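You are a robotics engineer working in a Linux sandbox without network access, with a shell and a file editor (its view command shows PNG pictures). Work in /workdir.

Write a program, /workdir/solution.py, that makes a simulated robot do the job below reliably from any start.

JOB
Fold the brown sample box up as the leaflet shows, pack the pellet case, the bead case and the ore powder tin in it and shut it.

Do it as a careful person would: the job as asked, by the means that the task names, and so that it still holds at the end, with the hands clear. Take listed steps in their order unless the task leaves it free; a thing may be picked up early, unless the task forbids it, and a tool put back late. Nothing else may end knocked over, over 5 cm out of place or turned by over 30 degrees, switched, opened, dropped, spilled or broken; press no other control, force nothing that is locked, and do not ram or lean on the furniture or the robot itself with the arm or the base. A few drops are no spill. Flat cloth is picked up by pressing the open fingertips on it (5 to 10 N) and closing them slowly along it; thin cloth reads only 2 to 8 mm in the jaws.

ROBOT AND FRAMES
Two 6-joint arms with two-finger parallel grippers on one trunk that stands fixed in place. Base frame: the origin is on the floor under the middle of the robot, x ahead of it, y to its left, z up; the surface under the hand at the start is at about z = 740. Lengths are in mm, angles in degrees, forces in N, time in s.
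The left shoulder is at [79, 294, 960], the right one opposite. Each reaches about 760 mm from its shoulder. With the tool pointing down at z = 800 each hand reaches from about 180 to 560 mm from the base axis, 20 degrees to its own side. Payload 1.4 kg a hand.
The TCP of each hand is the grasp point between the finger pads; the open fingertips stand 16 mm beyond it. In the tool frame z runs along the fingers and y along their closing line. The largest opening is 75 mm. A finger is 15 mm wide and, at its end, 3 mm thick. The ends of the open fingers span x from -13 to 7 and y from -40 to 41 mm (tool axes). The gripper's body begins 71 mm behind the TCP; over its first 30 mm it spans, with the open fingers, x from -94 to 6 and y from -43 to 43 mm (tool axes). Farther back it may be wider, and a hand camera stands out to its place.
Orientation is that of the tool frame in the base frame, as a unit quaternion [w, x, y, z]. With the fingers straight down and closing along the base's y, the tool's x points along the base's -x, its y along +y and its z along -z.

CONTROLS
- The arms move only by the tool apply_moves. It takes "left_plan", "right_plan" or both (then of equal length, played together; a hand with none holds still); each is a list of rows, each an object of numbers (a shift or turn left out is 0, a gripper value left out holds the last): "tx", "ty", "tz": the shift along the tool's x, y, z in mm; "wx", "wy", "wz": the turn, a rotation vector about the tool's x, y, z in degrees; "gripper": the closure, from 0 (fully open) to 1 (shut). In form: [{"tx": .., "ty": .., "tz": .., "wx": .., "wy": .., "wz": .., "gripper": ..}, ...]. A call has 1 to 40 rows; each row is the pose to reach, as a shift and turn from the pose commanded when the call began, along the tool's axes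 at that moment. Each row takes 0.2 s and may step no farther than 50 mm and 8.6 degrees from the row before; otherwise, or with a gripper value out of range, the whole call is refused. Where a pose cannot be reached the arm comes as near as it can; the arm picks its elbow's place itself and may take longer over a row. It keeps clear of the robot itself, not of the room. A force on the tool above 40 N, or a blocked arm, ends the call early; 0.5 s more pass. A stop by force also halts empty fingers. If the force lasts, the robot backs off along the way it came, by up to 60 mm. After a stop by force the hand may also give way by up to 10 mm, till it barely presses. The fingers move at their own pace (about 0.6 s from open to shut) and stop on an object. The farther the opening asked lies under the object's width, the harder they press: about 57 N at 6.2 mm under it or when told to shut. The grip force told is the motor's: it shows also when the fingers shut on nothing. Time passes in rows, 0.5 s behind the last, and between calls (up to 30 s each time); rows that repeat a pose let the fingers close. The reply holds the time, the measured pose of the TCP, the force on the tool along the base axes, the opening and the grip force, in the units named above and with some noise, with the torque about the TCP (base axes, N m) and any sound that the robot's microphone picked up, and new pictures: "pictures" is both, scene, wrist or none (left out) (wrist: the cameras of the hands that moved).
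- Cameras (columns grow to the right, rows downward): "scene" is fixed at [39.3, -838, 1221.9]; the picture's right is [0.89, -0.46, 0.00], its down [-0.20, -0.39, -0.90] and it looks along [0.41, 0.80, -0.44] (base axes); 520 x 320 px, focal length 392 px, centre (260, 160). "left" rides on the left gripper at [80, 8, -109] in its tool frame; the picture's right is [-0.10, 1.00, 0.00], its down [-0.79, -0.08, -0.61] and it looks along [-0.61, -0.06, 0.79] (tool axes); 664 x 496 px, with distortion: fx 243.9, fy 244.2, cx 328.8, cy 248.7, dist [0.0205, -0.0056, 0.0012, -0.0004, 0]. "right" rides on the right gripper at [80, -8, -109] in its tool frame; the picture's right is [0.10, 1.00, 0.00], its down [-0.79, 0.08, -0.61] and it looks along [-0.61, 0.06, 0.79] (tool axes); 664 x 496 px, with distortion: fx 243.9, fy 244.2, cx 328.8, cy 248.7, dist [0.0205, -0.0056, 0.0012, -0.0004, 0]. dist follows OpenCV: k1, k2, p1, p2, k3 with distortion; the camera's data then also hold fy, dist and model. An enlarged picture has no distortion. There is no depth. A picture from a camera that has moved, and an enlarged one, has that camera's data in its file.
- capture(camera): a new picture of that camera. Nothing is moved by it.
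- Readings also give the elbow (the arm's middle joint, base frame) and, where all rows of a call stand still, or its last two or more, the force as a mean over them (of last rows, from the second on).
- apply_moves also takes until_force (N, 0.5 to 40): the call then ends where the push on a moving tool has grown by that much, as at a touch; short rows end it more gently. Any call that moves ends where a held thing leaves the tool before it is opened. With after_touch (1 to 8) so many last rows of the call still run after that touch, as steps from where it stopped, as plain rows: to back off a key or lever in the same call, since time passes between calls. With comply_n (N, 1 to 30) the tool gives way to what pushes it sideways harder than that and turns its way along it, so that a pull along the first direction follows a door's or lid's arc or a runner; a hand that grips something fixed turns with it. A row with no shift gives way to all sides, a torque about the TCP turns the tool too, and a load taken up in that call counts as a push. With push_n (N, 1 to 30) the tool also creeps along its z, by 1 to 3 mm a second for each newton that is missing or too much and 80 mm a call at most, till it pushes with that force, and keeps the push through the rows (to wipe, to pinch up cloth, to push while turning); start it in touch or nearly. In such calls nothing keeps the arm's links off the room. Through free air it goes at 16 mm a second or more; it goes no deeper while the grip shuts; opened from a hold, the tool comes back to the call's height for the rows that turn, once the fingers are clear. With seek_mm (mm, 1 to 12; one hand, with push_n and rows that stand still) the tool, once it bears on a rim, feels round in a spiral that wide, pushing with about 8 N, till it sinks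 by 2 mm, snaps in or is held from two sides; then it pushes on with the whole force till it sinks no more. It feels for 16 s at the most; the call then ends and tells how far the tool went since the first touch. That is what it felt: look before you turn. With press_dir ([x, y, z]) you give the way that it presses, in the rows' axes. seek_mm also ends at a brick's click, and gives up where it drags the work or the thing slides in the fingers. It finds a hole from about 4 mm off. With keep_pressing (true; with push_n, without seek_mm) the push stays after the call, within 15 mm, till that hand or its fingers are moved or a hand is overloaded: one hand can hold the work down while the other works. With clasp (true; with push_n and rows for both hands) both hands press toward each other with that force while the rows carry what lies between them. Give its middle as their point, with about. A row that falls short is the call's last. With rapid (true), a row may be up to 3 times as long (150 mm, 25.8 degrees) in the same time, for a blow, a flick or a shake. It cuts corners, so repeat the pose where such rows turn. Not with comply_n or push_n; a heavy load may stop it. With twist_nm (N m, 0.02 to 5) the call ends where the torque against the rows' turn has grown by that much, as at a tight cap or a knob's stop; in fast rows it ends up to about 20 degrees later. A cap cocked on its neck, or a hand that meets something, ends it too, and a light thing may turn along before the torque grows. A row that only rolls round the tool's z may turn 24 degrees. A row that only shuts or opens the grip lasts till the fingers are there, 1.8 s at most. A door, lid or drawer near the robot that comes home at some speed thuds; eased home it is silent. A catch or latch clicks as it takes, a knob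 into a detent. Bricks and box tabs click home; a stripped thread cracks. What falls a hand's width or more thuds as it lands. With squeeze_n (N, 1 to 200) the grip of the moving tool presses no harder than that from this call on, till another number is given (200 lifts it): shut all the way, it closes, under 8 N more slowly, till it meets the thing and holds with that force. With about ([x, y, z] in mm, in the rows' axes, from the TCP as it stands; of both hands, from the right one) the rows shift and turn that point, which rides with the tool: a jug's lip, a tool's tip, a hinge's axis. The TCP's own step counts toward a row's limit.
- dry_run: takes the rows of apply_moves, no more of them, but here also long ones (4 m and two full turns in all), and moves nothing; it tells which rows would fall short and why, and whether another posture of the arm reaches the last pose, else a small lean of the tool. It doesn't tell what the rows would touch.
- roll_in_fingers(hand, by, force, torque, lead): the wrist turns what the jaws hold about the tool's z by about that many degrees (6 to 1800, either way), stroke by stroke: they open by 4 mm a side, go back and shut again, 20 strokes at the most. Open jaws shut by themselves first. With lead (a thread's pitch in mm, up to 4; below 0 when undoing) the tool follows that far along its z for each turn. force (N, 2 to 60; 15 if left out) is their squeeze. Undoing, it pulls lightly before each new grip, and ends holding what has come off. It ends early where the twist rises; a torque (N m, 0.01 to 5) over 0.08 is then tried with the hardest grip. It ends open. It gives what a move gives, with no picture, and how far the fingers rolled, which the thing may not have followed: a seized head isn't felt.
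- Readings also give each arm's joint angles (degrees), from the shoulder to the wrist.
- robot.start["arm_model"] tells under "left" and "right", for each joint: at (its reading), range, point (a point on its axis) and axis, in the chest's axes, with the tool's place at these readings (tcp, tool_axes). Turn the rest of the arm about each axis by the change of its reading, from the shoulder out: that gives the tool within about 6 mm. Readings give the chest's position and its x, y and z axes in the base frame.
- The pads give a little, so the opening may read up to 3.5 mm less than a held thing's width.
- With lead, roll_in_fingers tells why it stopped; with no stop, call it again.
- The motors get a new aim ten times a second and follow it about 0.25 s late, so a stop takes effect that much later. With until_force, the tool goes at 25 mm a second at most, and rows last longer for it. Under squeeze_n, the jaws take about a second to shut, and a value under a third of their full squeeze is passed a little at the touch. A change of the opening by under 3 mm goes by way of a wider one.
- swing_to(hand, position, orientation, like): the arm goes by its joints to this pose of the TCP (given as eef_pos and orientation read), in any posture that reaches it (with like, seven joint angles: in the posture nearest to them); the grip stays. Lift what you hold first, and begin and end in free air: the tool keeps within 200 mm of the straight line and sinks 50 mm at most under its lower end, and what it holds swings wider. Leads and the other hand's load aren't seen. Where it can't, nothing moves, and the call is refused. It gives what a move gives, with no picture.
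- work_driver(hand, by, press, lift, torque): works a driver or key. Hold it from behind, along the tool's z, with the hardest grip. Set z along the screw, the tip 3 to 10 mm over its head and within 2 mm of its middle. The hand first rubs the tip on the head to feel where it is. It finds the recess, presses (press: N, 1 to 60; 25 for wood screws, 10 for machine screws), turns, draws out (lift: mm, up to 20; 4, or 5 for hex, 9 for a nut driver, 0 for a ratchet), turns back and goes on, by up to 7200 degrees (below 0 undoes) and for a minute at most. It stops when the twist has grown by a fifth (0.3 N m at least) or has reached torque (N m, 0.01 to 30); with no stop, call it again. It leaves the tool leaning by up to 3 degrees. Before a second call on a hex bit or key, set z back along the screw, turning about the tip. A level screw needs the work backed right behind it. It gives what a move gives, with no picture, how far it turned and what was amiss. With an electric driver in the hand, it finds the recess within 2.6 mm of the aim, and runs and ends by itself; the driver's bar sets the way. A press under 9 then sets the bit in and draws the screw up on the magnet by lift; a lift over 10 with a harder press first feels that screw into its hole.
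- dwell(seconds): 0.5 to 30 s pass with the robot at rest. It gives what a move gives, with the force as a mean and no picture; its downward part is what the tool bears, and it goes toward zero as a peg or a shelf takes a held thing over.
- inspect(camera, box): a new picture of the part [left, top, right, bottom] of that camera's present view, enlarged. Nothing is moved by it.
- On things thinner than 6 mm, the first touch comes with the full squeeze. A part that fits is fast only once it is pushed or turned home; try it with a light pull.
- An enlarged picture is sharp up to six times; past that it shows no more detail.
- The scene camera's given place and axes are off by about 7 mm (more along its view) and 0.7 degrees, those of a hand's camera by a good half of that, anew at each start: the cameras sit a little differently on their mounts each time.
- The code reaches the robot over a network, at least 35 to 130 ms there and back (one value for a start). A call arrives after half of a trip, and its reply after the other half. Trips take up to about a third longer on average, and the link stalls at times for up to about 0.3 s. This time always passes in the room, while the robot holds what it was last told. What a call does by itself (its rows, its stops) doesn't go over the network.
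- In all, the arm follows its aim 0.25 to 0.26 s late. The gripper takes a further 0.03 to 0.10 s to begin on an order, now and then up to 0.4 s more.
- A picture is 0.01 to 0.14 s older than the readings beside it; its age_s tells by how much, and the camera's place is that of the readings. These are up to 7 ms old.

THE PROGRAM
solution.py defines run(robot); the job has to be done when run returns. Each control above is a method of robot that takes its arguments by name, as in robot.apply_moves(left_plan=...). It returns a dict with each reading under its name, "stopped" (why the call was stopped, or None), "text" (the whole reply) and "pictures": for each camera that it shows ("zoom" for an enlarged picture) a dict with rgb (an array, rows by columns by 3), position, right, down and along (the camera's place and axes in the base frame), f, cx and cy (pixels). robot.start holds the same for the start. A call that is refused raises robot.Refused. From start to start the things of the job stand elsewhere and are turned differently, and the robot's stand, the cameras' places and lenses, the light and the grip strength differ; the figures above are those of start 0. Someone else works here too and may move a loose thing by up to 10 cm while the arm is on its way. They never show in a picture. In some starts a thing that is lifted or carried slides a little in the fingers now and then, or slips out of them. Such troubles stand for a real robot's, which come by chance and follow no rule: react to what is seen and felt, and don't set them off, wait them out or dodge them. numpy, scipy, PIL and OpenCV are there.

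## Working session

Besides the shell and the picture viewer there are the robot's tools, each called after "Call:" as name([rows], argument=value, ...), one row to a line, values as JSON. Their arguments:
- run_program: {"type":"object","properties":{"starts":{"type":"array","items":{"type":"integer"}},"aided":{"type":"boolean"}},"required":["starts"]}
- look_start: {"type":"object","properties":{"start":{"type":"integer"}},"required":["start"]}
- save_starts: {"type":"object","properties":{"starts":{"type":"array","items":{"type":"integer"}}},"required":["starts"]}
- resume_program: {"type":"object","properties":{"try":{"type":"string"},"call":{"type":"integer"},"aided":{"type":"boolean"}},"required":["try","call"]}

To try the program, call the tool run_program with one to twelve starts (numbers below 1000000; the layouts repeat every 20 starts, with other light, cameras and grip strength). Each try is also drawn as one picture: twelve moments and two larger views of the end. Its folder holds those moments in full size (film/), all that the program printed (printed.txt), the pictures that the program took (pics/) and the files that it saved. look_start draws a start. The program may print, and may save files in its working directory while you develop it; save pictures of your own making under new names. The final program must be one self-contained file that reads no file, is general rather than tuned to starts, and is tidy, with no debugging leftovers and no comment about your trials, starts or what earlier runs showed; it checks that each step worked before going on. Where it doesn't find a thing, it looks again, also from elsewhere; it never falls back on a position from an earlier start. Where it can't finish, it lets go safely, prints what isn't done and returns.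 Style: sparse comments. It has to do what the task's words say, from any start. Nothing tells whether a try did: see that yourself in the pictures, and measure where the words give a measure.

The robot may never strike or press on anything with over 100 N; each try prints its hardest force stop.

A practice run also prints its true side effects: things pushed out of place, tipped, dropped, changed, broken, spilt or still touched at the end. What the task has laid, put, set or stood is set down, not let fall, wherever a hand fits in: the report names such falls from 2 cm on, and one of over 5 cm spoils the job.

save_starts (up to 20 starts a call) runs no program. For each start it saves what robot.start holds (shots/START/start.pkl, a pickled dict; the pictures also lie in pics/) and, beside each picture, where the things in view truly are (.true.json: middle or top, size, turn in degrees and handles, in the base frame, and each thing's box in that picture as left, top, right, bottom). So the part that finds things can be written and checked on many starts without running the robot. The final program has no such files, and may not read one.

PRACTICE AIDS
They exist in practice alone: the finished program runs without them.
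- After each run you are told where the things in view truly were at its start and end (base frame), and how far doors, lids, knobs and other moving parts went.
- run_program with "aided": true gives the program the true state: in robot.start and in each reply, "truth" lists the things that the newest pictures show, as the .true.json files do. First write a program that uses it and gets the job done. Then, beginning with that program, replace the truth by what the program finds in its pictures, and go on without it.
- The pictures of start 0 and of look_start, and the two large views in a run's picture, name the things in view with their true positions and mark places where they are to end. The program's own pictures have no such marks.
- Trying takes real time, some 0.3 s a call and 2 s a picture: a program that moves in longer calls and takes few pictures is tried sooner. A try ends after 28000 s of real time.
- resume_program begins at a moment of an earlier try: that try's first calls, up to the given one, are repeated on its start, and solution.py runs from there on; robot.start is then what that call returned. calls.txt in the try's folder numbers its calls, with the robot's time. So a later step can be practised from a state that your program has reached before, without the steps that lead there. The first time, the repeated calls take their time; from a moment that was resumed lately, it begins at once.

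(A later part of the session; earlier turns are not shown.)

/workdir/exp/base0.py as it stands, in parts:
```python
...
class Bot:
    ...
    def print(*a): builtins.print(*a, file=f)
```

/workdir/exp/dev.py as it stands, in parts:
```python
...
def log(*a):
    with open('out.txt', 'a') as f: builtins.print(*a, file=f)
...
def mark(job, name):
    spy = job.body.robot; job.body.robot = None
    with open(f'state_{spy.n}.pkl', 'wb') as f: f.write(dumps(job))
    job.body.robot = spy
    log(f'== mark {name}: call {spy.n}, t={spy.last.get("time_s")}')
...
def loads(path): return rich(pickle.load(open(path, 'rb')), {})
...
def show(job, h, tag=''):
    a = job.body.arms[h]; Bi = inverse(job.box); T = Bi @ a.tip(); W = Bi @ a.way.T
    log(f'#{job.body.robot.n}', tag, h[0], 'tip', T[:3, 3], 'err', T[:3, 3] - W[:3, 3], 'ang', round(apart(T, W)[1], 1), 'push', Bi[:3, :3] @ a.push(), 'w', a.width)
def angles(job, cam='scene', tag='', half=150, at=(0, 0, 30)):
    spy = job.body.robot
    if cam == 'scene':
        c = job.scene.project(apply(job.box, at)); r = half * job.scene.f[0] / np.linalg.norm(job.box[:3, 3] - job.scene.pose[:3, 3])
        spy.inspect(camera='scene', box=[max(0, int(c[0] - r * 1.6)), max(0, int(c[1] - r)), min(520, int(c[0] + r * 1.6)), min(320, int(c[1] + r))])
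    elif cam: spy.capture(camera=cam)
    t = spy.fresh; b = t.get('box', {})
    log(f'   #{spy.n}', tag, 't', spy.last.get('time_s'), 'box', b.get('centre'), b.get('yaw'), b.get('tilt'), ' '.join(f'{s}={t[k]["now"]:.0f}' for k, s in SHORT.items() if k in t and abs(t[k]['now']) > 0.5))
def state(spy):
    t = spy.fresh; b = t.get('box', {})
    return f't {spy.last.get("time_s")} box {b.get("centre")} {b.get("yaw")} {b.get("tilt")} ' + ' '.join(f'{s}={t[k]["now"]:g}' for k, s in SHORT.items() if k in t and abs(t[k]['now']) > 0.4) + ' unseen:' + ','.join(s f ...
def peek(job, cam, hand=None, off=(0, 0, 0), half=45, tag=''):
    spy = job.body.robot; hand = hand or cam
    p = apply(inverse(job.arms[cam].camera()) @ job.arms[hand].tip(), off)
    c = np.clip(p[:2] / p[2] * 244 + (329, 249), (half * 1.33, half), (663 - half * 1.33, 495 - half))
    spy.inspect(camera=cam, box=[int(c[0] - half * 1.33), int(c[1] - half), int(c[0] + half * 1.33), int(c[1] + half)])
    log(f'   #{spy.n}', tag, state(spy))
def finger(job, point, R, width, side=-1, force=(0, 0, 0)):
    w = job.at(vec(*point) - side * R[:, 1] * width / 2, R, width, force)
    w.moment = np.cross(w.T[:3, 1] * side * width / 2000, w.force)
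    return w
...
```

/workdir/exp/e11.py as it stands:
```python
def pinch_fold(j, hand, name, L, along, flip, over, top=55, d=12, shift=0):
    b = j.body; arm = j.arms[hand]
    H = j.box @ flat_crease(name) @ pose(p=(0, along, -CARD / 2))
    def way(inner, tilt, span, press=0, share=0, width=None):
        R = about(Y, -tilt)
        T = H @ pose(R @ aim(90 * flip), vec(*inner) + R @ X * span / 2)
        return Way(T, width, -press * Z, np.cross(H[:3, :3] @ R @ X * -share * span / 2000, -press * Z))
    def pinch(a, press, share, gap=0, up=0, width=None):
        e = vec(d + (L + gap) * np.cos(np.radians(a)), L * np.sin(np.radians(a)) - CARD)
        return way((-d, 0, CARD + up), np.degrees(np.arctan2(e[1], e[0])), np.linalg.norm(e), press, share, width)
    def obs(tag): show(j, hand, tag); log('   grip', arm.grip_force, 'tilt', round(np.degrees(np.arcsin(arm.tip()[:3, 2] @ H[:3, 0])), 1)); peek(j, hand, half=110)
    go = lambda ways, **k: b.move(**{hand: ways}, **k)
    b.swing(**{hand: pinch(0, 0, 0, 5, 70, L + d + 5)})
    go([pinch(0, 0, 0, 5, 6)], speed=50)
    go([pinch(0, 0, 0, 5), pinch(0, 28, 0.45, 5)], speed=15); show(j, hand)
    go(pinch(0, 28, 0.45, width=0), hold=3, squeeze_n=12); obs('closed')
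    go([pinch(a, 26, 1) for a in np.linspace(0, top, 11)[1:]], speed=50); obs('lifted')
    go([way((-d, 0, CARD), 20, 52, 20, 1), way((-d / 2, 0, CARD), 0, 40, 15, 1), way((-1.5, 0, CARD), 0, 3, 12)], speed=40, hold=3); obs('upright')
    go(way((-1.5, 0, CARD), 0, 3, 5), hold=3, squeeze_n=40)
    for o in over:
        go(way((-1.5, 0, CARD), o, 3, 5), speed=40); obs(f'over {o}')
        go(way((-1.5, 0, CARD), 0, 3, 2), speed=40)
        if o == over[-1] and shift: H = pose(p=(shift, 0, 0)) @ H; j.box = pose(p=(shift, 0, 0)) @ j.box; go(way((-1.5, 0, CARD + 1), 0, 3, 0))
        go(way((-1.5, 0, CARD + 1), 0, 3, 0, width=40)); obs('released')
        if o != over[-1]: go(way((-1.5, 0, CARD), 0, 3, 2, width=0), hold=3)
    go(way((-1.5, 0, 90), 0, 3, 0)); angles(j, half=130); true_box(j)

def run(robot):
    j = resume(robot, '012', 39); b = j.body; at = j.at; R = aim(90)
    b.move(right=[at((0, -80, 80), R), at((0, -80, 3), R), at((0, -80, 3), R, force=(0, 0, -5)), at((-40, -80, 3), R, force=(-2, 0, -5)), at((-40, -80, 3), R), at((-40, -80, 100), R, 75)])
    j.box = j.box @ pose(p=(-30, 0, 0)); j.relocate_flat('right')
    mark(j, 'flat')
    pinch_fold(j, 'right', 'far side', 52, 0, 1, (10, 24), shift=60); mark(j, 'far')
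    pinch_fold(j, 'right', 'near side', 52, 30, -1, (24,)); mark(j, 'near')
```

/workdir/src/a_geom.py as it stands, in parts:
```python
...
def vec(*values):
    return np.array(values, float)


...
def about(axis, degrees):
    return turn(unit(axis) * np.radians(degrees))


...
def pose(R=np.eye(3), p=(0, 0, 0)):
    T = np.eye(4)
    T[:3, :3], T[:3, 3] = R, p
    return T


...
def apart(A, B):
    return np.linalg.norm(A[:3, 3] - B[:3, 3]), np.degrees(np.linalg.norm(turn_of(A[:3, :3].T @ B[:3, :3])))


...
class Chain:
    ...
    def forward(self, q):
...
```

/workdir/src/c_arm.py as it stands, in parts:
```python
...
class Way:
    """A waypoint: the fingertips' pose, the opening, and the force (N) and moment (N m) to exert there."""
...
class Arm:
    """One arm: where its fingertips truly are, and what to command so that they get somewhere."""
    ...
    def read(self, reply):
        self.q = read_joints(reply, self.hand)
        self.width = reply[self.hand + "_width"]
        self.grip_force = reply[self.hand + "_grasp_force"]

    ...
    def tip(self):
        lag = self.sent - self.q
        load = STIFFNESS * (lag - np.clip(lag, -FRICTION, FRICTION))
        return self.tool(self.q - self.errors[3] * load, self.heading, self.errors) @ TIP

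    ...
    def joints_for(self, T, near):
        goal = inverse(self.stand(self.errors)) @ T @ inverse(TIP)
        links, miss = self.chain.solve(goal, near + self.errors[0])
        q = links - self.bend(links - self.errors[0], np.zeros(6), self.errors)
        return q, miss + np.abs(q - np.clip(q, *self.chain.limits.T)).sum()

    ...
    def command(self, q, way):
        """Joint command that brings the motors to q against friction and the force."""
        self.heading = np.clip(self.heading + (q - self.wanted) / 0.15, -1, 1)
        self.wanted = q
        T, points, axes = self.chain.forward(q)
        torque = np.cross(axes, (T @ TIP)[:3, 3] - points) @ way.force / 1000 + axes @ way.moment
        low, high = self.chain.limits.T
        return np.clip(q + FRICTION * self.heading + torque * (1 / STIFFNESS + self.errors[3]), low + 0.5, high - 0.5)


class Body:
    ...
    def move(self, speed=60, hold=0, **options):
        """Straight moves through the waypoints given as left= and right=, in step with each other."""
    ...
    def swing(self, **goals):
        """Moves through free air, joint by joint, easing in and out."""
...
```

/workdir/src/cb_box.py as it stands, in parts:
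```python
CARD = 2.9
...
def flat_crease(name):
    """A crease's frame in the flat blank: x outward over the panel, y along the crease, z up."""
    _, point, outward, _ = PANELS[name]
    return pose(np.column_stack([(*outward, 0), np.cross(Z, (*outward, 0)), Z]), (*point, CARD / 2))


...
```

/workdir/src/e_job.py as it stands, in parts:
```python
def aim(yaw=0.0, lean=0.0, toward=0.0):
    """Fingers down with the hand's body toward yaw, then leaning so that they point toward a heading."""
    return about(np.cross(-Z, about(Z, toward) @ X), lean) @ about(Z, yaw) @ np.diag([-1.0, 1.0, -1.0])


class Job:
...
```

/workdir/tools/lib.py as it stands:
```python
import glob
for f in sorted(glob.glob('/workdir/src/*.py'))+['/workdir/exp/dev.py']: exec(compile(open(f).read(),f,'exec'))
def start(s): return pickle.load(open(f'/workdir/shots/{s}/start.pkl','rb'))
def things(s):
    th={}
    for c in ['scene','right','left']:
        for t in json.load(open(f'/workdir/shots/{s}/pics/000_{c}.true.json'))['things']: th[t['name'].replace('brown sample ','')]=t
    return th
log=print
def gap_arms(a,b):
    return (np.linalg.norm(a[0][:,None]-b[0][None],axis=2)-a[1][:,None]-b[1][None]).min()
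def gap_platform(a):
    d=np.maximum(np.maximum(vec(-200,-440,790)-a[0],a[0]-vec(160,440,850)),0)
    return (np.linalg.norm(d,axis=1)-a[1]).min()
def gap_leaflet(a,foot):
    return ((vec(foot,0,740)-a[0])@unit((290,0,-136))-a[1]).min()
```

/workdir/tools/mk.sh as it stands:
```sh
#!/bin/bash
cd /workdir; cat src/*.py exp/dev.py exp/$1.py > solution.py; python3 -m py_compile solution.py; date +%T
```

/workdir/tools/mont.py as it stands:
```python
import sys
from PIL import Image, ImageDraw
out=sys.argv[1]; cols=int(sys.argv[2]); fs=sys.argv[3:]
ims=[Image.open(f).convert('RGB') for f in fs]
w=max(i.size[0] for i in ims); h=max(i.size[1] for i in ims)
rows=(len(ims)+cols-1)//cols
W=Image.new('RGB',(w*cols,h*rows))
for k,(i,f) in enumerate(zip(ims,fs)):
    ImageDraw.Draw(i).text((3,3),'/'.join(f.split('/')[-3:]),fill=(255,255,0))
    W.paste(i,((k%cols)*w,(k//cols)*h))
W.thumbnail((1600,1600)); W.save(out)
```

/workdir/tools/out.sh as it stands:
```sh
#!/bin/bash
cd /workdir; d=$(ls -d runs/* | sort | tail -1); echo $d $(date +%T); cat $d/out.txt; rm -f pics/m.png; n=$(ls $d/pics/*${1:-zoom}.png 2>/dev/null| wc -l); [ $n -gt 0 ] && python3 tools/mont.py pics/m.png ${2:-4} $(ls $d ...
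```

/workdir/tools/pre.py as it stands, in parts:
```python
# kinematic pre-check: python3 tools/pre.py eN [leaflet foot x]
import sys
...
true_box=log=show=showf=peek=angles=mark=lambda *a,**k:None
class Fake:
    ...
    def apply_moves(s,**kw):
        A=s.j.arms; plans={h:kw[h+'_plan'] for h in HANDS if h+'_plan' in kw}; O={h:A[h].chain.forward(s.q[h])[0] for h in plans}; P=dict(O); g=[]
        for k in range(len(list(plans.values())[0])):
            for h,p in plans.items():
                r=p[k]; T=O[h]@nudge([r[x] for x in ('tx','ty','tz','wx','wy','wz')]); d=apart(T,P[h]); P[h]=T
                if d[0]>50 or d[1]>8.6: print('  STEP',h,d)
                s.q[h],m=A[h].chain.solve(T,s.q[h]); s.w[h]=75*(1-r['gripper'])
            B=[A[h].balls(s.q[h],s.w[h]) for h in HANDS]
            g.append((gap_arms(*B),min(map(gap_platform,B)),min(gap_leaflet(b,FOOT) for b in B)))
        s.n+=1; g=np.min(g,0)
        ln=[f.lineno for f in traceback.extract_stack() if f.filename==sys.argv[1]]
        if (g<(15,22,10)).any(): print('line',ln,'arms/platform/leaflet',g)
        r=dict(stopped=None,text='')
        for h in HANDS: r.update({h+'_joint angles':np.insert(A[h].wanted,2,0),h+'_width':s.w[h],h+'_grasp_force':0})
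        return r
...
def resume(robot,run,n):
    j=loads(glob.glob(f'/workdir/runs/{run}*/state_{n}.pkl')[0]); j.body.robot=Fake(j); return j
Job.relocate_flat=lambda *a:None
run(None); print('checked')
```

Call:
resume_program(try="012_start0", call=39, aided=true)

```text
start 0: the program crashed; ended at 111 s after 8 calls; force stops 0; side effects: none; picture: runs/017_start0/film.png
truly, at the start (base frame, mm): brown sample box middle [387.0, -86.0, 741.0], turned -175.0 degrees; pellet case middle [370.0, 231.0, 749.0], turned 29.0 degrees; brown sample box inside top [387.0, -88.0, 743.0], turned -175.0 degrees; bead case middle [542.0, 243.0, 749.0], turned -145.0 degrees; ore powder tin middle [607.0, 152.0, 749.0], turned -128.0 degrees; brown sample box inner wall middle [371.0, 88.0, 741.0], turned to -0.0 degrees (shut 90.0, open 0.0); brown sample box right side middle [277.0, -96.0, 741.0], turned to -0.0 degrees (shut 90.0, open 0.0); brown sample box right front ear middle [266.0, 18.0, 741.0], turned to -0.0 degrees (shut 90.0, open 0.0); brown sample box wall top middle [374.0, 59.0, 741.0], turned to -0.0 degrees (shut 90.0, open 0.0); brown sample box front wall middle [376.0, 29.0, 741.0], turned to -0.0 degrees (shut 90.0, open 0.0); brown sample box right back ear middle [288.0, -211.0, 741.0], turned to 0.0 degrees (shut 90.0, open 0.0); brown sample box left front ear middle [486.0, 39.0, 741.0], turned to -0.0 degrees (shut 90.0, open 0.0); brown sample box back wall middle [398.0, -201.0, 741.0], turned to -0.0 degrees (shut 90.0, open 0.0); brown sample box left side middle [497.0, -76.0, 741.0], turned to -0.0 degrees (shut 90.0, open 0.0); brown sample box right lid wing middle [308.0, -324.0, 741.0], turned to 0.0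 degrees (shut 90.0, open 0.0); brown sample box left back ear middle [508.0, -190.0, 741.0], turned to 0.0 degrees (shut 90.0, open 0.0)
truly, at the end (base frame, mm): brown sample box middle [376.0, -88.0, 741.0], turned -175.0 degrees; pellet case middle [370.0, 231.0, 749.0], turned 29.0 degrees; brown sample box inside top [376.0, -90.0, 743.0], turned -175.0 degrees; bead case middle [542.0, 243.0, 749.0], turned -145.0 degrees; ore powder tin middle [607.0, 152.0, 749.0], turned -128.0 degrees; brown sample box left side middle [484.0, -79.0, 751.0], turned to 22.0 degrees (shut 90.0, open 0.0); brown sample box left back ear middle [494.0, -193.0, 752.0], turned to 0.6 degrees (shut 90.0, open 0.0); brown sample box inner wall middle [361.0, 86.0, 742.0], turned to -0.0 degrees (shut 90.0, open 0.0); brown sample box left front ear middle [474.0, 36.0, 751.0], turned to 0.0 degrees (shut 90.0, open 0.0); brown sample box wall top middle [363.0, 57.0, 742.0], turned to -0.0 degrees (shut 90.0, open 0.0); brown sample box back wall middle [386.0, -203.0, 742.0], turned to 0.1 degrees (shut 90.0, open 0.0); brown sample box front wall middle [366.0, 27.0, 742.0], turned to 0.6 degrees (shut 90.0, open 0.0); sample box leaflet middle [627.0, -130.0, 885.0], turned -90.0 degrees; brown sample box right side middle [266.0, -98.0, 742.0], turned to 1.0 degrees (shut 90.0, open 0.0); brown sample box right front ear middle [256.0, 17.0, 742.0], turned to 0.4 degrees (shut 90.0, open 0.0); brown sample box right back ear middle [276.0, -212.0, 742.0], turned to 0.1 degrees (shut 90.0, open 0.0)
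truly, parts that move: brown sample box inner wall turns from 90 (shut) to 0 (open) degrees: -0 at the start, -0 to -0 on the way, -0 at the end; brown sample box right side turns from 90 (shut) to 0 (open) degrees: -0 at the start, -0 to 1.1 on the way, 1 at the end; brown sample box right front ear turns from 90 (shut) to 0 (open) degrees: -0 at the start, -0 to 0.4 on the way, 0.4 at the end; brown sample box wall top turns from 90 (shut) to 0 (open) degrees: -0 at the start, -0 to -0 on the way, -0 at the end; brown sample box front wall turns from 90 (shut) to 0 (open) degrees: -0 at the start, -0 to 0.6 on the way, 0.6 at the end; brown sample box right back ear turns from 90 (shut) to 0 (open) degrees: 0 at the start, 0 to 0.1 on the way, 0.1 at the end; brown sample box left front ear turns from 90 (shut) to 0 (open) degrees: -0 at the start, -0 to -0 on the way, 0 at the end; brown sample box back wall turns from 90 (shut) to 0 (open) degrees: -0 at the start, -0 to 0.1 on the way, 0.1 at the end
Traceback (most recent call last):
  File "solution.py", line 717, in run
    pinch_fold(j, 'right', 'far side', 52, 0, 1, (10, 24), shift=60); mark(j, 'far')
    ~~~~~~~~~~^^^^^^^^^^^^^^^^^^^^^^^^^^^^^^^^^^^^^^^^^^^^^^^^^^^^^^
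  File "solution.py", line 701, in pinch_fold
    go([pinch(a, 26, 1) for a in np.linspace(0, top, 11)[1:]], speed=50); obs('lifted')
    ~~^^^^^^^^^^^^^^^^^^^^^^^^^^^^^^^^^^^^^^^^^^^^^^^^^^^^^^^^^^^^^^^^^^
  File "solution.py", line 696, in <lambda>
    go = lambda ways, **k: b.move(**{hand: ways}, **k)
                           ~~~~~~^^^^^^^^^^^^^^^^^^^^^
  File "solution.py", line 327, in move
    return self.play({hand: some[1:] + some[-1:] * hold for hand, some in rows.items()}, **options)
           ~~~~~~~~~^^^^^^^^^^^^^^^^^^^^^^^^^^^^^^^^^^^^^^^^^^^^^^^^^^^^^^^^^^^^^^^^^^^^^^^^^^^^^^^
  File "solution.py", line 305, in play
    raise OutOfReach("an arm was held up")
<run_path>.OutOfReach: an arm was held up
```

```bash
cd /workdir; tools/out.sh zoom 5 24
```

```text
runs/017_start0 01:10:53
box [381.4 -89.4   4.7] [ -0.   -0.    1.  740.3]
== mark flat: call 41, t=97.7
#44  r tip [103.7  -0.6   2.6] err [-3.2 -0.6  1.2] ang 0.4 push [  1.   -0.1 -29.8] w 68.9
#45 closed r tip [105.    0.    5.4] err [0.6 0.  3.9] ang 0.4 push [  1.2   0.5 -27.9] w 66.0
   grip 11.4 tilt -2.2
   #46  t 107.2 box [378.0, -88.0, 741.0] -175.0 0 Rs=1 Lbe=0.6 unseen:Rbe,lid,Rw,flap
   #47 >> stopped in row 10 (right hand): the arm was blocked (hand on something outside); the commanded pose is now the measured one ['stops so far: 1', 'stopped in row 10 (right hand): the arm was blocked (hand on something outside); the commanded pose is now the measured one']
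```

View /workdir/pics/m.png

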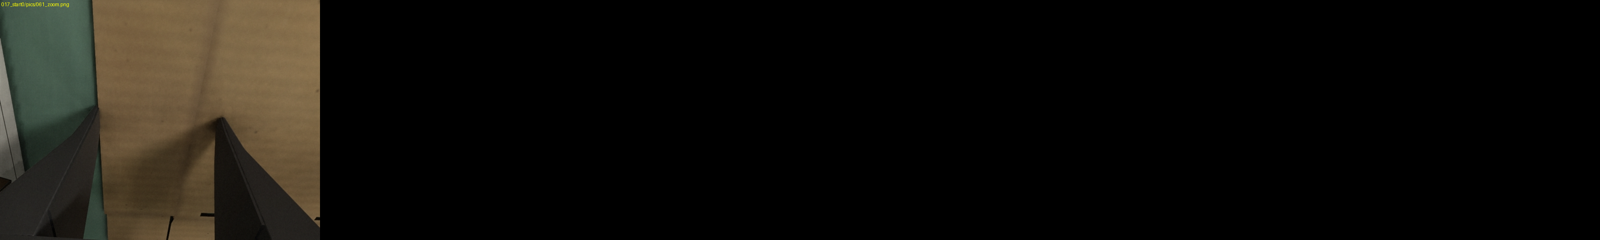

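```bash
cd /workdir; head -c 600 runs/017*/calls.txt; echo; tail -3 runs/017*/calls.txt | cut -c1-300; cat > tools/t11.py <<'EOF'
exec(open('/workdir/tools/lib.py').read())
j=loads(glob.glob('/workdir/runs/017*/state_41.pkl')[0]); a=j.arms['right']
for P,ang in ((18,50),(25,25),(25,33),(26,30),(26,35),(26,40),(26,45),(26,50),(28,0)):
    e=vec(12+52*np.cos(np.radians(ang)),52*np.sin(np.radians(ang))-2.9)
    w=finger(j,(72,0,2.9),aim(90,np.degrees(np.arctan2(e[1],e[0])),0),np.linalg.norm(e),1,(0,0,-P))
    q,_=a.joints_for(w.T,a.wanted); c=a.command(q,w)
    print(P,ang,np.array(apart(a.chain.forward(q)[0],a.chain.forward(c)[0])),c-q)
EOF
python3 tools/t11.py
```

```text
1 4.1 s apply_moves
2 4.2 s capture
3 4.3 s capture
4 9.1 s apply_moves
5 9.1 s capture
6 9.3 s capture
7 18.1 s apply_moves
8 18.1 s capture
9 18.3 s capture
10 24.8 s apply_moves
11 24.9 s capture
12 25.0 s capture
13 27.9 s apply_moves
14 28.0 s capture
15 28.2 s capture
16 32.6 s apply_moves
17 40.0 s apply_moves
18 40.1 s capture
19 45.4 s apply_moves
20 48.4 s apply_moves
21 49.4 s apply_moves
22 51.0 s apply_moves
23 52.1 s apply_moves
24 53.1 s apply_moves
25 54.3 s apply_moves
26 55.7 s apply_moves
27 55.8 s inspect
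28 57.1 s apply_moves
29 58.7 s apply_moves
30 58.8 s inspect
31 60.2
45 107.2 s apply_moves
46 107.3 s inspect
47 110.5 s apply_moves
18 50 [125.3  21.3] [ 0.3  6.7  4.5  9.3 -8.1  3.3]
25 25 [122.6  18.7] [-0.3  9.1  4.4  3.1 -8.5  2.4]
25 33 [130.3  20.9] [ 0.3  7.5  5.8  5.9 -8.9  3.1]
26 30 [136.4  22. ] [-0.3  9.5  4.7  5.7 -9.8  2.6]
26 35 [139.2  22.8] [ 0.3  7.8  6.1  7.1 -9.7  3.4]
26 40 [148.5  25.1] [  0.3   7.8   6.1   9.4 -10.5   3.8]
26 45 [156.6  27.3] [  0.3   7.8   6.2  11.6 -11.3   3.8]
26 50 [163.5  29.2] [  0.3   7.7   6.2  13.7 -11.9   3.7]
28 0 [105.5   5.8] [ -0.3  10.2   3.9 -10.5  -4.5  -0.7]
```

```bash
cd /workdir
python3 - <<'EOF'
s=open('exp/e11.py').read()
s=s.replace("pinch(a, 26, 1) for","pinch(a, max(10, 26 - 0.35 * a), 1) for").replace("20, 52, 20, 1)","20, 52, 12, 1)").replace("28, 0.45","26, 0.45")
s=s.replace("go(way((-1.5, 0, 90), 0, 3, 0))","go(way((-1.5, 0, 75), 8, 3, 0))").replace("shift=60","shift=30")
s=s[:s.index("def run")]+'''def run(robot):
    j = resume(robot, '017', 41); b = j.body; at = j.at; R = aim(90)
    pinch_fold(j, 'right', 'far side', 52, 0, 1, (10, 24), shift=25); mark(j, 'far')
    pinch_fold(j, 'right', 'near side', 52, 30, -1, (24,)); mark(j, 'near')
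'''
open('exp/e11.py','w').write(s)
s=open('tools/pre.py').read()
s=s.replace("Job.relocate_flat=","""_cmd=Arm.command; worst={}
def cmd(a,q,way):
    c=_cmd(a,q,way); d=apart(a.chain.forward(q)[0],a.chain.forward(c)[0]); m=max(d[0]/125,d[1]/21,np.abs(c-q).max()/10.3)
    ln=tuple(f.lineno for f in traceback.extract_stack() if f.filename==sys.argv[1])
    if m>max(1,worst.get(ln,0)): worst[ln]=m
    return c
Arm.command=cmd
Job.relocate_flat=""").replace("print('checked')","print('checked; leads over limit:',worst)")
open('tools/pre.py','w').write(s)
EOF
python3 tools/pre.py e11; tools/mk.sh e11
```

```text
01:15:11Traceback (most recent call last):
  File "/workdir/tools/pre.py", line 36, in <module>
    run(None); print('checked; leads over limit:',worst)
    ~~~^^^^^^
  File "e11", line 31, in run
    ln=tuple(f.lineno for f in traceback.extract_stack() if f.filename==sys.argv[1])
    ^^^^^^^^^^^^^^^^^^^^^^^^^^^^^^^^^^^^^^^^^^^^^^^^^^^^^^
  File "e11", line 17, in pinch_fold
    B=[A[h].balls(s.q[h],s.w[h]) for h in HANDS]
  File "e11", line 12, in <lambda>
    for k in range(len(list(plans.values())[0])):
                       ^^^^^^^^^^^^^^^^^^^^^^^^^^
  File "/workdir/src/c_arm.py", line 181, in move
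    raise OutOfReach(f"the {hand} hand cannot reach {way.T[:3, 3].round()} {q}")
OutOfReach: the right hand cannot reach [ 316. -127.  763.] [ 32.   67.1  62.7  89.6  73.1 -70.3]
```

```bash
cd /workdir; sed -i 's/30, -1, (24,))/30, -1, (24,), top=48)/' exp/e11.py; python3 tools/pre.py e11 2>&1 | tail -5; tools/mk.sh e11
```

```text
checked; leads over limit: {}
01:15:17
```

Call:
resume_program(try="017_start0", call=41, aided=true)

```text
start 0: the program ran to its end; ended at 154 s after 41 calls; force stops 0; side effects: none; picture: runs/018_start0/film.png
truly, at the start (base frame, mm): brown sample box middle [387.0, -86.0, 741.0], turned -175.0 degrees; pellet case middle [370.0, 231.0, 749.0], turned 29.0 degrees; brown sample box inside top [387.0, -88.0, 743.0], turned -175.0 degrees; bead case middle [542.0, 243.0, 749.0], turned -145.0 degrees; ore powder tin middle [607.0, 152.0, 749.0], turned -128.0 degrees; brown sample box inner wall middle [371.0, 88.0, 741.0], turned to -0.0 degrees (shut 90.0, open 0.0); brown sample box right side middle [277.0, -96.0, 741.0], turned to -0.0 degrees (shut 90.0, open 0.0); brown sample box right front ear middle [266.0, 18.0, 741.0], turned to -0.0 degrees (shut 90.0, open 0.0); brown sample box wall top middle [374.0, 59.0, 741.0], turned to -0.0 degrees (shut 90.0, open 0.0); brown sample box front wall middle [376.0, 29.0, 741.0], turned to -0.0 degrees (shut 90.0, open 0.0); brown sample box right back ear middle [288.0, -211.0, 741.0], turned to 0.0 degrees (shut 90.0, open 0.0); brown sample box left front ear middle [486.0, 39.0, 741.0], turned to -0.0 degrees (shut 90.0, open 0.0); brown sample box back wall middle [398.0, -201.0, 741.0], turned to -0.0 degrees (shut 90.0, open 0.0);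 brown sample box left side middle [497.0, -76.0, 741.0], turned to -0.0 degrees (shut 90.0, open 0.0); brown sample box right lid wing middle [308.0, -324.0, 741.0], turned to 0.0 degrees (shut 90.0, open 0.0); brown sample box left back ear middle [508.0, -190.0, 741.0], turned to 0.0 degrees (shut 90.0, open 0.0)
truly, at the end (base frame, mm): brown sample box middle [372.0, -87.0, 741.0], turned -177.0 degrees; pellet case middle [370.0, 231.0, 749.0], turned 29.0 degrees; brown sample box inside top [372.0, -89.0, 743.0], turned -177.0 degrees; bead case middle [542.0, 243.0, 749.0], turned -145.0 degrees; ore powder tin middle [607.0, 152.0, 749.0], turned -128.0 degrees; brown sample box right side middle [261.0, -92.0, 745.0], turned to 7.4 degrees (shut 90.0, open 0.0); brown sample box inner wall middle [363.0, 88.0, 742.0], turned to 0.0 degrees (shut 90.0, open 0.0); brown sample box right back ear middle [267.0, -207.0, 745.0], turned to 0.2 degrees (shut 90.0, open 0.0); brown sample box wall top middle [365.0, 58.0, 742.0], turned to 0.0 degrees (shut 90.0, open 0.0); brown sample box back wall middle [377.0, -203.0, 742.0], turned to 0.0 degrees (shut 90.0, open 0.0); brown sample box front wall middle [366.0, 29.0, 742.0], turned to 0.0 degrees (shut 90.0, open 0.0); brown sample box left front ear middle [477.0, 33.0, 743.0], turned to 0.0 degrees (shut 90.0, open 0.0); brown sample box right front ear middle [256.0, 23.0, 745.0], turned to 0.0 degrees (shut 90.0, open 0.0); brown sample box left side middle [482.0, -82.0, 743.0], turned to 2.6 degrees (shut 90.0, open 0.0); brown sample box left back ear middle [488.0, -197.0, 743.0], turned to 0.4 degrees (shut 90.0, open 0.0); brown sample box right lid wing middle [283.0, -321.0, 742.0], turned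 to 0.1 degrees (shut 90.0, open 0.0)
truly, parts that move: brown sample box inner wall turns from 90 (shut) to 0 (open) degrees: -0 at the start, -0 to -0 on the way, 0 at the end; brown sample box right side turns from 90 (shut) to 0 (open) degrees: -0 at the start, -0 to 9 on the way, 7.4 at the end; brown sample box right front ear turns from 90 (shut) to 0 (open) degrees: -0 at the start, -0 to -0 on the way, 0 at the end; brown sample box wall top turns from 90 (shut) to 0 (open) degrees: -0 at the start, -0 to -0 on the way, 0 at the end; brown sample box front wall turns from 90 (shut) to 0 (open) degrees: -0 at the start, -0 to 0.2 on the way, 0 at the end; brown sample box right back ear turns from 90 (shut) to 0 (open) degrees: 0 at the start, 0 to 0.2 on the way, 0.2 at the end; brown sample box left front ear turns from 90 (shut) to 0 (open) degrees: -0 at the start, -0 to -0 on the way, 0 at the end; brown sample box back wall turns from 90 (shut) to 0 (open) degrees: -0 at the start, -0 to 0.2 on the way, 0 at the end
```

```bash
cd /workdir; tools/out.sh zoom 5 24
```

```text
runs/018_start0 01:17:40
#44  r tip [105.2   0.4   5.7] err [-1.7  0.4  4.2] ang 0.2 push [  1.1  -0.1 -28.4] w 68.9
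#45 closed r tip [105.2   0.7   5.1] err [0.8 0.7 3.7] ang 0.4 push [  1.2   0.5 -26.2] w 65.8
   grip 11.0 tilt -2.3
   #46  t 107.0 box [379.0, -88.0, 741.0] -175.0 0 Rs=1 unseen:Rbe,lid,Rw,flap
#47 lifted r tip [87.2  2.5 17.3] err [-6.1  2.5 -5.5] ang 2.1 push [-1.2 -0.6 -5.4] w 30.0
   grip 0.1 tilt 41.8
   #48  t 110.1 box [379.0, -88.0, 741.0] -175.0 0 Rs=1 Ls=2.6 unseen:lid,Rw,Lw,flap
#49 upright r tip [80.6  1.5  4.2] err [-3.8  1.5  1.3] ang 0.8 push [ -0.    0.1 -11.5] w 0.0
   grip 35.6 tilt -0.4
   #50  t 114.2 box [384.0, -87.0, 741.0] -176.0 0 Rs=1 Ls=2.6 unseen:lid,Rw,Lw,flap
#52 over 10 r tip [79.9  1.1  3.2] err [-4.5  1.1  0. ] ang 1.0 push [ 0.5 -0.2 -3.8] w 0.0
   grip 36.4 tilt 9.2
   #53  t 117.2 box [384.0, -87.0, 741.0] -176.0 0 Rs=1 Ls=2.6 unseen:lid,Rw,Lw,flap
#55 released r tip [83.3  0.9  6.1] err [-1.1  0.9  2.2] ang 0.3 push [ 0.1 -0.2 -0.7] w 40.1
   grip 0.0 tilt -0.2
   #56  t 119.8 box [384.0, -87.0, 741.0] -176.0 0 Rs=1 Ls=2.6 unseen:lid,Rw,Lw,flap
#58 over 24 r tip [86.1  2.5  3.8] err [1.9 2.5 0.3] ang 0.4 push [-0.1 -0.1 -4.6] w 0.0
   grip 11.5 tilt 24.4
   #59  t 123.3 box [382.0, -87.0, 741.0] -176.0 0 Rs=1 Ls=2.4 unseen:lid,Rw,Lw,flap
#62 released r tip [81.6 -0.2  3.1] err [-2.8 -0.2 -0.8] ang 0.6 push [-0.  -0.2 -0.5] w 40.1
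   grip 0.1 tilt -0.6
   #63  t 127.3 box [391.0, -86.0, 741.0] -177.0 0 Rs=1 Ls=1.7 unseen:Rbe,lid,Rw,flap
   #65  t 129.1 box [391.0, -86.0, 741.0] -177.0 0 Rs=1 Ls=2
== mark far: call 65, t=129.1
#68  r tip [-110.7  -31.7    1.5] err [-3.8 -1.7  0. ] ang 0.7 push [ -1.9  -0.8 -32.1] w 68.9
#69 closed r tip [-105.6  -29.9    2.7] err [-1.2  0.1  1.3] ang 0.6 push [ -1.1  -0.6 -31.4] w 59.5
   grip 15.3 tilt -2.4
   #70  t 138.5 box [390.0, -86.0, 741.0] -177.0 0 Rs=1 Ls=2.5 unseen:Lbe,Lw,flap
#71 lifted r tip [-96.5 -29.9  18.1] err [-0.7  0.1 -2.7] ang 0.3 push [-0.5  0.3 -8.7] w 40.3
   grip 0.1 tilt 37.5
   #72  t 141.2 box [390.0, -85.0, 741.0] -177.0 0 Rs=9 Ls=2.6 unseen:Lbe,Lw,flap
#73 upright r tip [-89.  -27.1   4.3] err [-4.6  2.9  1.4] ang 0.8 push [  0.9  -1.5 -15.8] w 0.0
   grip 25.7 tilt 0.7
   #74  t 144.8 box [385.0, -84.0, 741.0] -177.0 0 Rs=7.4 Ls=2.6 unseen:lid,Lw,flap
#76 over 24 r tip [-90.2 -28.5   4.3] err [-5.9  1.5  0.8] ang 0.9 push [ 0.6 -0.3 -4.2] w 0.0
   grip 25.6 tilt 24.9
   #77  t 148.7 box [385.0, -84.0, 741.0] -177.0 0 Rs=7.4 Ls=2.6 unseen:lid,Lw,flap
#79 released r tip [-86.3 -30.4   4.9] err [-1.9 -0.4  1. ] ang 0.1 push [ 0.1 -0.1  1.5] w 40.1
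   grip 0.1 tilt 0.0
   #80  t 151.8 box [372.0, -87.0, 741.0] -177.0 0 Rs=7.4 Ls=2.6 unseen:lid,Lw,flap
   #82  t 153.7 box [372.0, -87.0, 741.0] -177.0 0 Rs=7 Ls=3
== mark near: call 82, t=153.7
```

View /workdir/pics/m.png

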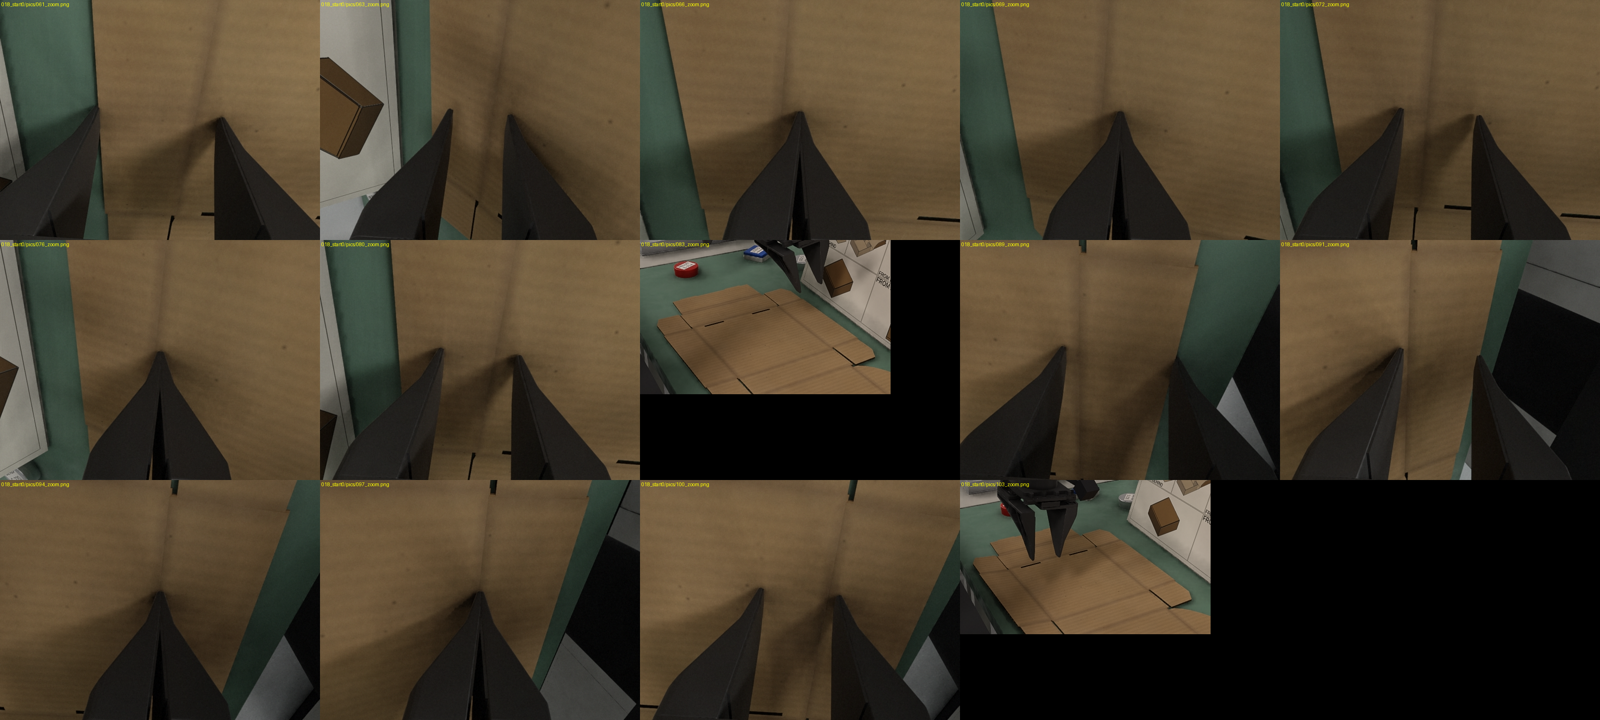

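```bash
cd /workdir; cat > exp/e11.py <<'EOF'
TRUE = {'far side': 'left side', 'near side': 'right side', 'far wing': 'left lid wing', 'near wing': 'right lid wing', 'flap': 'lid flap'}
def pinch_fold(j, hand, name, L, along, flip, over, top=55, d=17, shift=0):
    b = j.body; arm = j.arms[hand]
    def way(inner, tilt, span, press=0, share=0, width=None):
        R = about(Y, -tilt)
        T = H @ pose(R @ aim(90 * flip), vec(*inner) + R @ X * span / 2)
        return Way(T, width, -press * Z, np.cross(H[:3, :3] @ R @ X * -share * span / 2000, -press * Z))
    def pinch(a, press, share, gap=0, up=0, width=None):
        e = vec(d + (L + gap) * np.cos(np.radians(a)), L * np.sin(np.radians(a)) - CARD)
        return way((-d, 0, CARD + up), np.degrees(np.arctan2(e[1], e[0])), np.linalg.norm(e), press, share, width)
    def obs(tag): show(j, hand, tag); log('   grip', arm.grip_force, 'tilt', round(np.degrees(np.arcsin(arm.tip()[:3, 2] @ H[:3, 0])), 1)); peek(j, hand, half=110)
    go = lambda ways, **k: b.move(**{hand: ways}, **k)
    for attempt in range(3):
        H = j.box @ flat_crease(name) @ pose(p=(0, along, -CARD / 2))
        b.swing(**{hand: pinch(0, 0, 0, 5, 60, L + d + 5)})
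        go([pinch(0, 0, 0, 5, 6)], speed=50)
        go([pinch(0, 0, 0, 5), pinch(0, 26, 0.45, 5)], speed=15); show(j, hand)
        go(pinch(0, 26, 0.45, width=0), hold=1, squeeze_n=16); obs('closed')
        go([pinch(a, 25, 1) for a in (5, 10, 15)], speed=50); obs('15')
        if arm.width > 55: go([pinch(a, max(10, 30 - 0.38 * a), 1) for a in np.linspace(15, top, 9)], speed=50, squeeze_n=24); obs('lifted')
        if arm.width > 45 and arm.grip_force > 5: break
        go(pinch(10, 0, 0, up=2, width=75)); go(pinch(10, 0, 0, up=40)); obs('failed'); true_box(j)
    go([way((-d, 0, CARD), 20, 52, 12, 1), way((-d / 2, 0, CARD), 0, 40, 15, 1), way((-1.5, 0, CARD), 0, 3, 12)], speed=40, hold=3); obs('upright')
    go(way((-1.5, 0, CARD), 0, 3, 5), hold=3, squeeze_n=40)
    for o in over:
        go(way((-1.5, 0, CARD), o, 3, 5), speed=40); obs(f'over {o}')
        go(way((-1.5, 0, CARD), 0, 3, 2), speed=40)
        if o == over[-1] and shift: H = pose(p=(shift, 0, 0)) @ H; j.box = pose(p=(shift, 0, 0)) @ j.box; go(way((-1.5, 0, CARD + 1), 0, 3, 0))
        go(way((-1.5, 0, CARD + 2), 0, 3, 0)); go(way((-1.5, 0, CARD + 6), 0, 3, 0, width=40)); obs('released')
        if o != over[-1]: go(way((-1.5, 0, CARD), 0, 3, 2, width=0), hold=3)
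    go(way((-1.5, 0, 75), 8, 3, 0)); angles(j, half=130); true_box(j)

def run(robot):
    j = resume(robot, '017', 41); b = j.body; at = j.at; R = aim(90)
    pinch_fold(j, 'right', 'far side', 52, 0, 1, (10, 24), shift=25); mark(j, 'far')
    pinch_fold(j, 'right', 'near side', 52, 30, -1, (24,), top=50); mark(j, 'near')
EOF
sed -i "s/h+'_grasp_force':0/h+'_grasp_force':20/; s/h+'_width':s.w\[h\]/h+'_width':s.w[h] or 60/" tools/pre.py
python3 tools/pre.py e11 2>&1 | tail -5; tools/mk.sh e11
```

```text
checked; leads over limit: {}
01:18:13
```

Call:
resume_program(try="017_start0", call=41, aided=true)

```text
start 0: the program crashed; ended at 106 s after 4 calls; force stops 1, the hardest at 40 N; side effects: none; picture: runs/019_start0/film.png
truly, at the start (base frame, mm): brown sample box middle [387.0, -86.0, 741.0], turned -175.0 degrees; pellet case middle [370.0, 231.0, 749.0], turned 29.0 degrees; brown sample box inside top [387.0, -88.0, 743.0], turned -175.0 degrees; bead case middle [542.0, 243.0, 749.0], turned -145.0 degrees; ore powder tin middle [607.0, 152.0, 749.0], turned -128.0 degrees; brown sample box inner wall middle [371.0, 88.0, 741.0], turned to -0.0 degrees (shut 90.0, open 0.0); brown sample box right side middle [277.0, -96.0, 741.0], turned to -0.0 degrees (shut 90.0, open 0.0); brown sample box right front ear middle [266.0, 18.0, 741.0], turned to -0.0 degrees (shut 90.0, open 0.0); brown sample box wall top middle [374.0, 59.0, 741.0], turned to -0.0 degrees (shut 90.0, open 0.0); brown sample box front wall middle [376.0, 29.0, 741.0], turned to -0.0 degrees (shut 90.0, open 0.0); brown sample box right back ear middle [288.0, -211.0, 741.0], turned to 0.0 degrees (shut 90.0, open 0.0); brown sample box left front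 ear middle [486.0, 39.0, 741.0], turned to -0.0 degrees (shut 90.0, open 0.0); brown sample box back wall middle [398.0, -201.0, 741.0], turned to -0.0 degrees (shut 90.0, open 0.0); brown sample box left side middle [497.0, -76.0, 741.0], turned to -0.0 degrees (shut 90.0, open 0.0); brown sample box right lid wing middle [308.0, -324.0, 741.0], turned to 0.0 degrees (shut 90.0, open 0.0); brown sample box left back ear middle [508.0, -190.0, 741.0], turned to 0.0 degrees (shut 90.0, open 0.0)
truly, at the end (base frame, mm): brown sample box middle [374.0, -90.0, 741.0], turned -176.0 degrees; pellet case middle [370.0, 231.0, 749.0], turned 29.0 degrees; brown sample box inside top [374.0, -91.0, 743.0], turned -176.0 degrees; bead case middle [542.0, 243.0, 749.0], turned -145.0 degrees; ore powder tin middle [607.0, 152.0, 749.0], turned -128.0 degrees; brown sample box left side middle [484.0, -81.0, 742.0], turned to 0.1 degrees (shut 90.0, open 0.0); brown sample box left back ear middle [493.0, -196.0, 742.0], turned to 0.3 degrees (shut 90.0, open 0.0); brown sample box left front ear middle [476.0, 33.0, 742.0], turned to 0.0 degrees (shut 90.0, open 0.0); brown sample box inner wall middle [361.0, 85.0, 742.0], turned to 0.0 degrees (shut 90.0, open 0.0); brown sample box wall top middle [363.0, 56.0, 742.0], turned to 0.0 degrees (shut 90.0, open 0.0); brown sample box front wall middle [365.0, 26.0, 742.0], turned to 0.0 degrees (shut 90.0, open 0.0); brown sample box back wall middle [383.0, -205.0, 741.0], turned to -0.0 degrees (shut 90.0, open 0.0); sample box leaflet middle [627.0, -130.0, 885.0], turned -90.0 degrees; brown sample box right front ear middle [255.0, 17.0, 742.0], turned to 0.0 degrees (shut 90.0, open 0.0); brown sample box right side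 middle [264.0, -98.0, 742.0], turned to 1.0 degrees (shut 90.0, open 0.0); brown sample box left lid wing middle [491.0, -311.0, 742.0], turned to 0.1 degrees (shut 90.0, open 0.0)
truly, parts that move: brown sample box inner wall turns from 90 (shut) to 0 (open) degrees: -0 at the start, -0 to -0 on the way, 0 at the end; brown sample box right side turns from 90 (shut) to 0 (open) degrees: -0 at the start, -0 to 1.1 on the way, 1 at the end; brown sample box right front ear turns from 90 (shut) to 0 (open) degrees: -0 at the start, -0 to -0 on the way, 0 at the end; brown sample box wall top turns from 90 (shut) to 0 (open) degrees: -0 at the start, -0 to -0 on the way, 0 at the end; brown sample box front wall turns from 90 (shut) to 0 (open) degrees: -0 at the start, -0 to -0 on the way, 0 at the end; brown sample box right back ear turns from 90 (shut) to 0 (open) degrees: 0 at the start, 0 to 0 on the way, 0 at the end; brown sample box left front ear turns from 90 (shut) to 0 (open) degrees: -0 at the start, -0 to -0 on the way, 0 at the end; brown sample box back wall turns from 90 (shut) to 0 (open) degrees: -0 at the start, -0 to -0 on the way, -0 at the end
Traceback (most recent call last):
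  File "solution.py", line 719, in run
    pinch_fold(j, 'right', 'far side', 52, 0, 1, (10, 24), shift=25); mark(j, 'far')
    ~~~~~~~~~~^^^^^^^^^^^^^^^^^^^^^^^^^^^^^^^^^^^^^^^^^^^^^^^^^^^^^^
  File "solution.py", line 702, in pinch_fold
    go(pinch(0, 26, 0.45, width=0), hold=1, squeeze_n=16); obs('closed')
    ~~^^^^^^^^^^^^^^^^^^^^^^^^^^^^^^^^^^^^^^^^^^^^^^^^^^^
  File "solution.py", line 696, in <lambda>
    go = lambda ways, **k: b.move(**{hand: ways}, **k)
                           ~~~~~~^^^^^^^^^^^^^^^^^^^^^
  File "solution.py", line 327, in move
    return self.play({hand: some[1:] + some[-1:] * hold for hand, some in rows.items()}, **options)
           ~~~~~~~~~^^^^^^^^^^^^^^^^^^^^^^^^^^^^^^^^^^^^^^^^^^^^^^^^^^^^^^^^^^^^^^^^^^^^^^^^^^^^^^^
  File "solution.py", line 305, in play
    raise OutOfReach("an arm was held up")
<run_path>.OutOfReach: an arm was held up
```

```bash
cd /workdir; sed -i "s/ + ' unseen:' + ','.join(s for k, s in SHORT.items() if k not in t)//" exp/dev.py; tools/out.sh zoom 6 24 | sed 's/unseen.*//'
```

```text
runs/019_start0 01:19:14
#44  r tip [103.2   0.    5.5] err [-1.2  0.   4. ] ang 0.2 push [  1.3  -0.  -28.6] w 74.9
   #45 >> stopped in row 2 (right hand): the force on the tool passed its limit at 40 N (the readings are from after the stop); the commanded pose is now the measured one ['stops so far: 1, the hardest at 40 N', 'stopped in row 2 (right hand): the force on the tool passed its limit at 40 N (the readings are from after the stop); the commanded pose is now the measured one']
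```

```bash
cd /workdir
sed -i 's/self.q - self.errors\[3\] \* load/self.q - self.errors[3] * load \/ 2/; s/(1 \/ STIFFNESS + self.errors\[3\])/(1 \/ STIFFNESS + self.errors[3] \/ 2)/' src/c_arm.py
python3 - <<'EOF'
s=open('exp/e11.py').read()
s=s.replace("26, 0.45","20, 0.45").replace("hold=1, squeeze_n=16","hold=2, squeeze_n=10")
s=s.replace("""        go([pinch(a, 25, 1) for a in (5, 10, 15)], speed=50); obs('15')
        if arm.width > 55: go([pinch(a, max(10, 30 - 0.38 * a), 1) for a in np.linspace(15, top, 9)], speed=50, squeeze_n=24)""",
"""        if arm.width > 55: go([pinch(a, np.clip(29 - 0.35 * a, 10, 21), 1) for a in np.linspace(5, top, 10)], speed=50, squeeze_n=20)""")
open('exp/e11.py','w').write(s)
s=open('exp/dev.py').read()
s=s.replace("'w', a.width)","'w', a.width, 'ft', round(np.linalg.norm(job.body.robot.last[h + '_ft_force'])))")
open('exp/dev.py','w').write(s)
EOF
python3 tools/pre.py e11 2>&1 | tail -5; tools/mk.sh e11
```

```text
checked; leads over limit: {}
01:19:38
```

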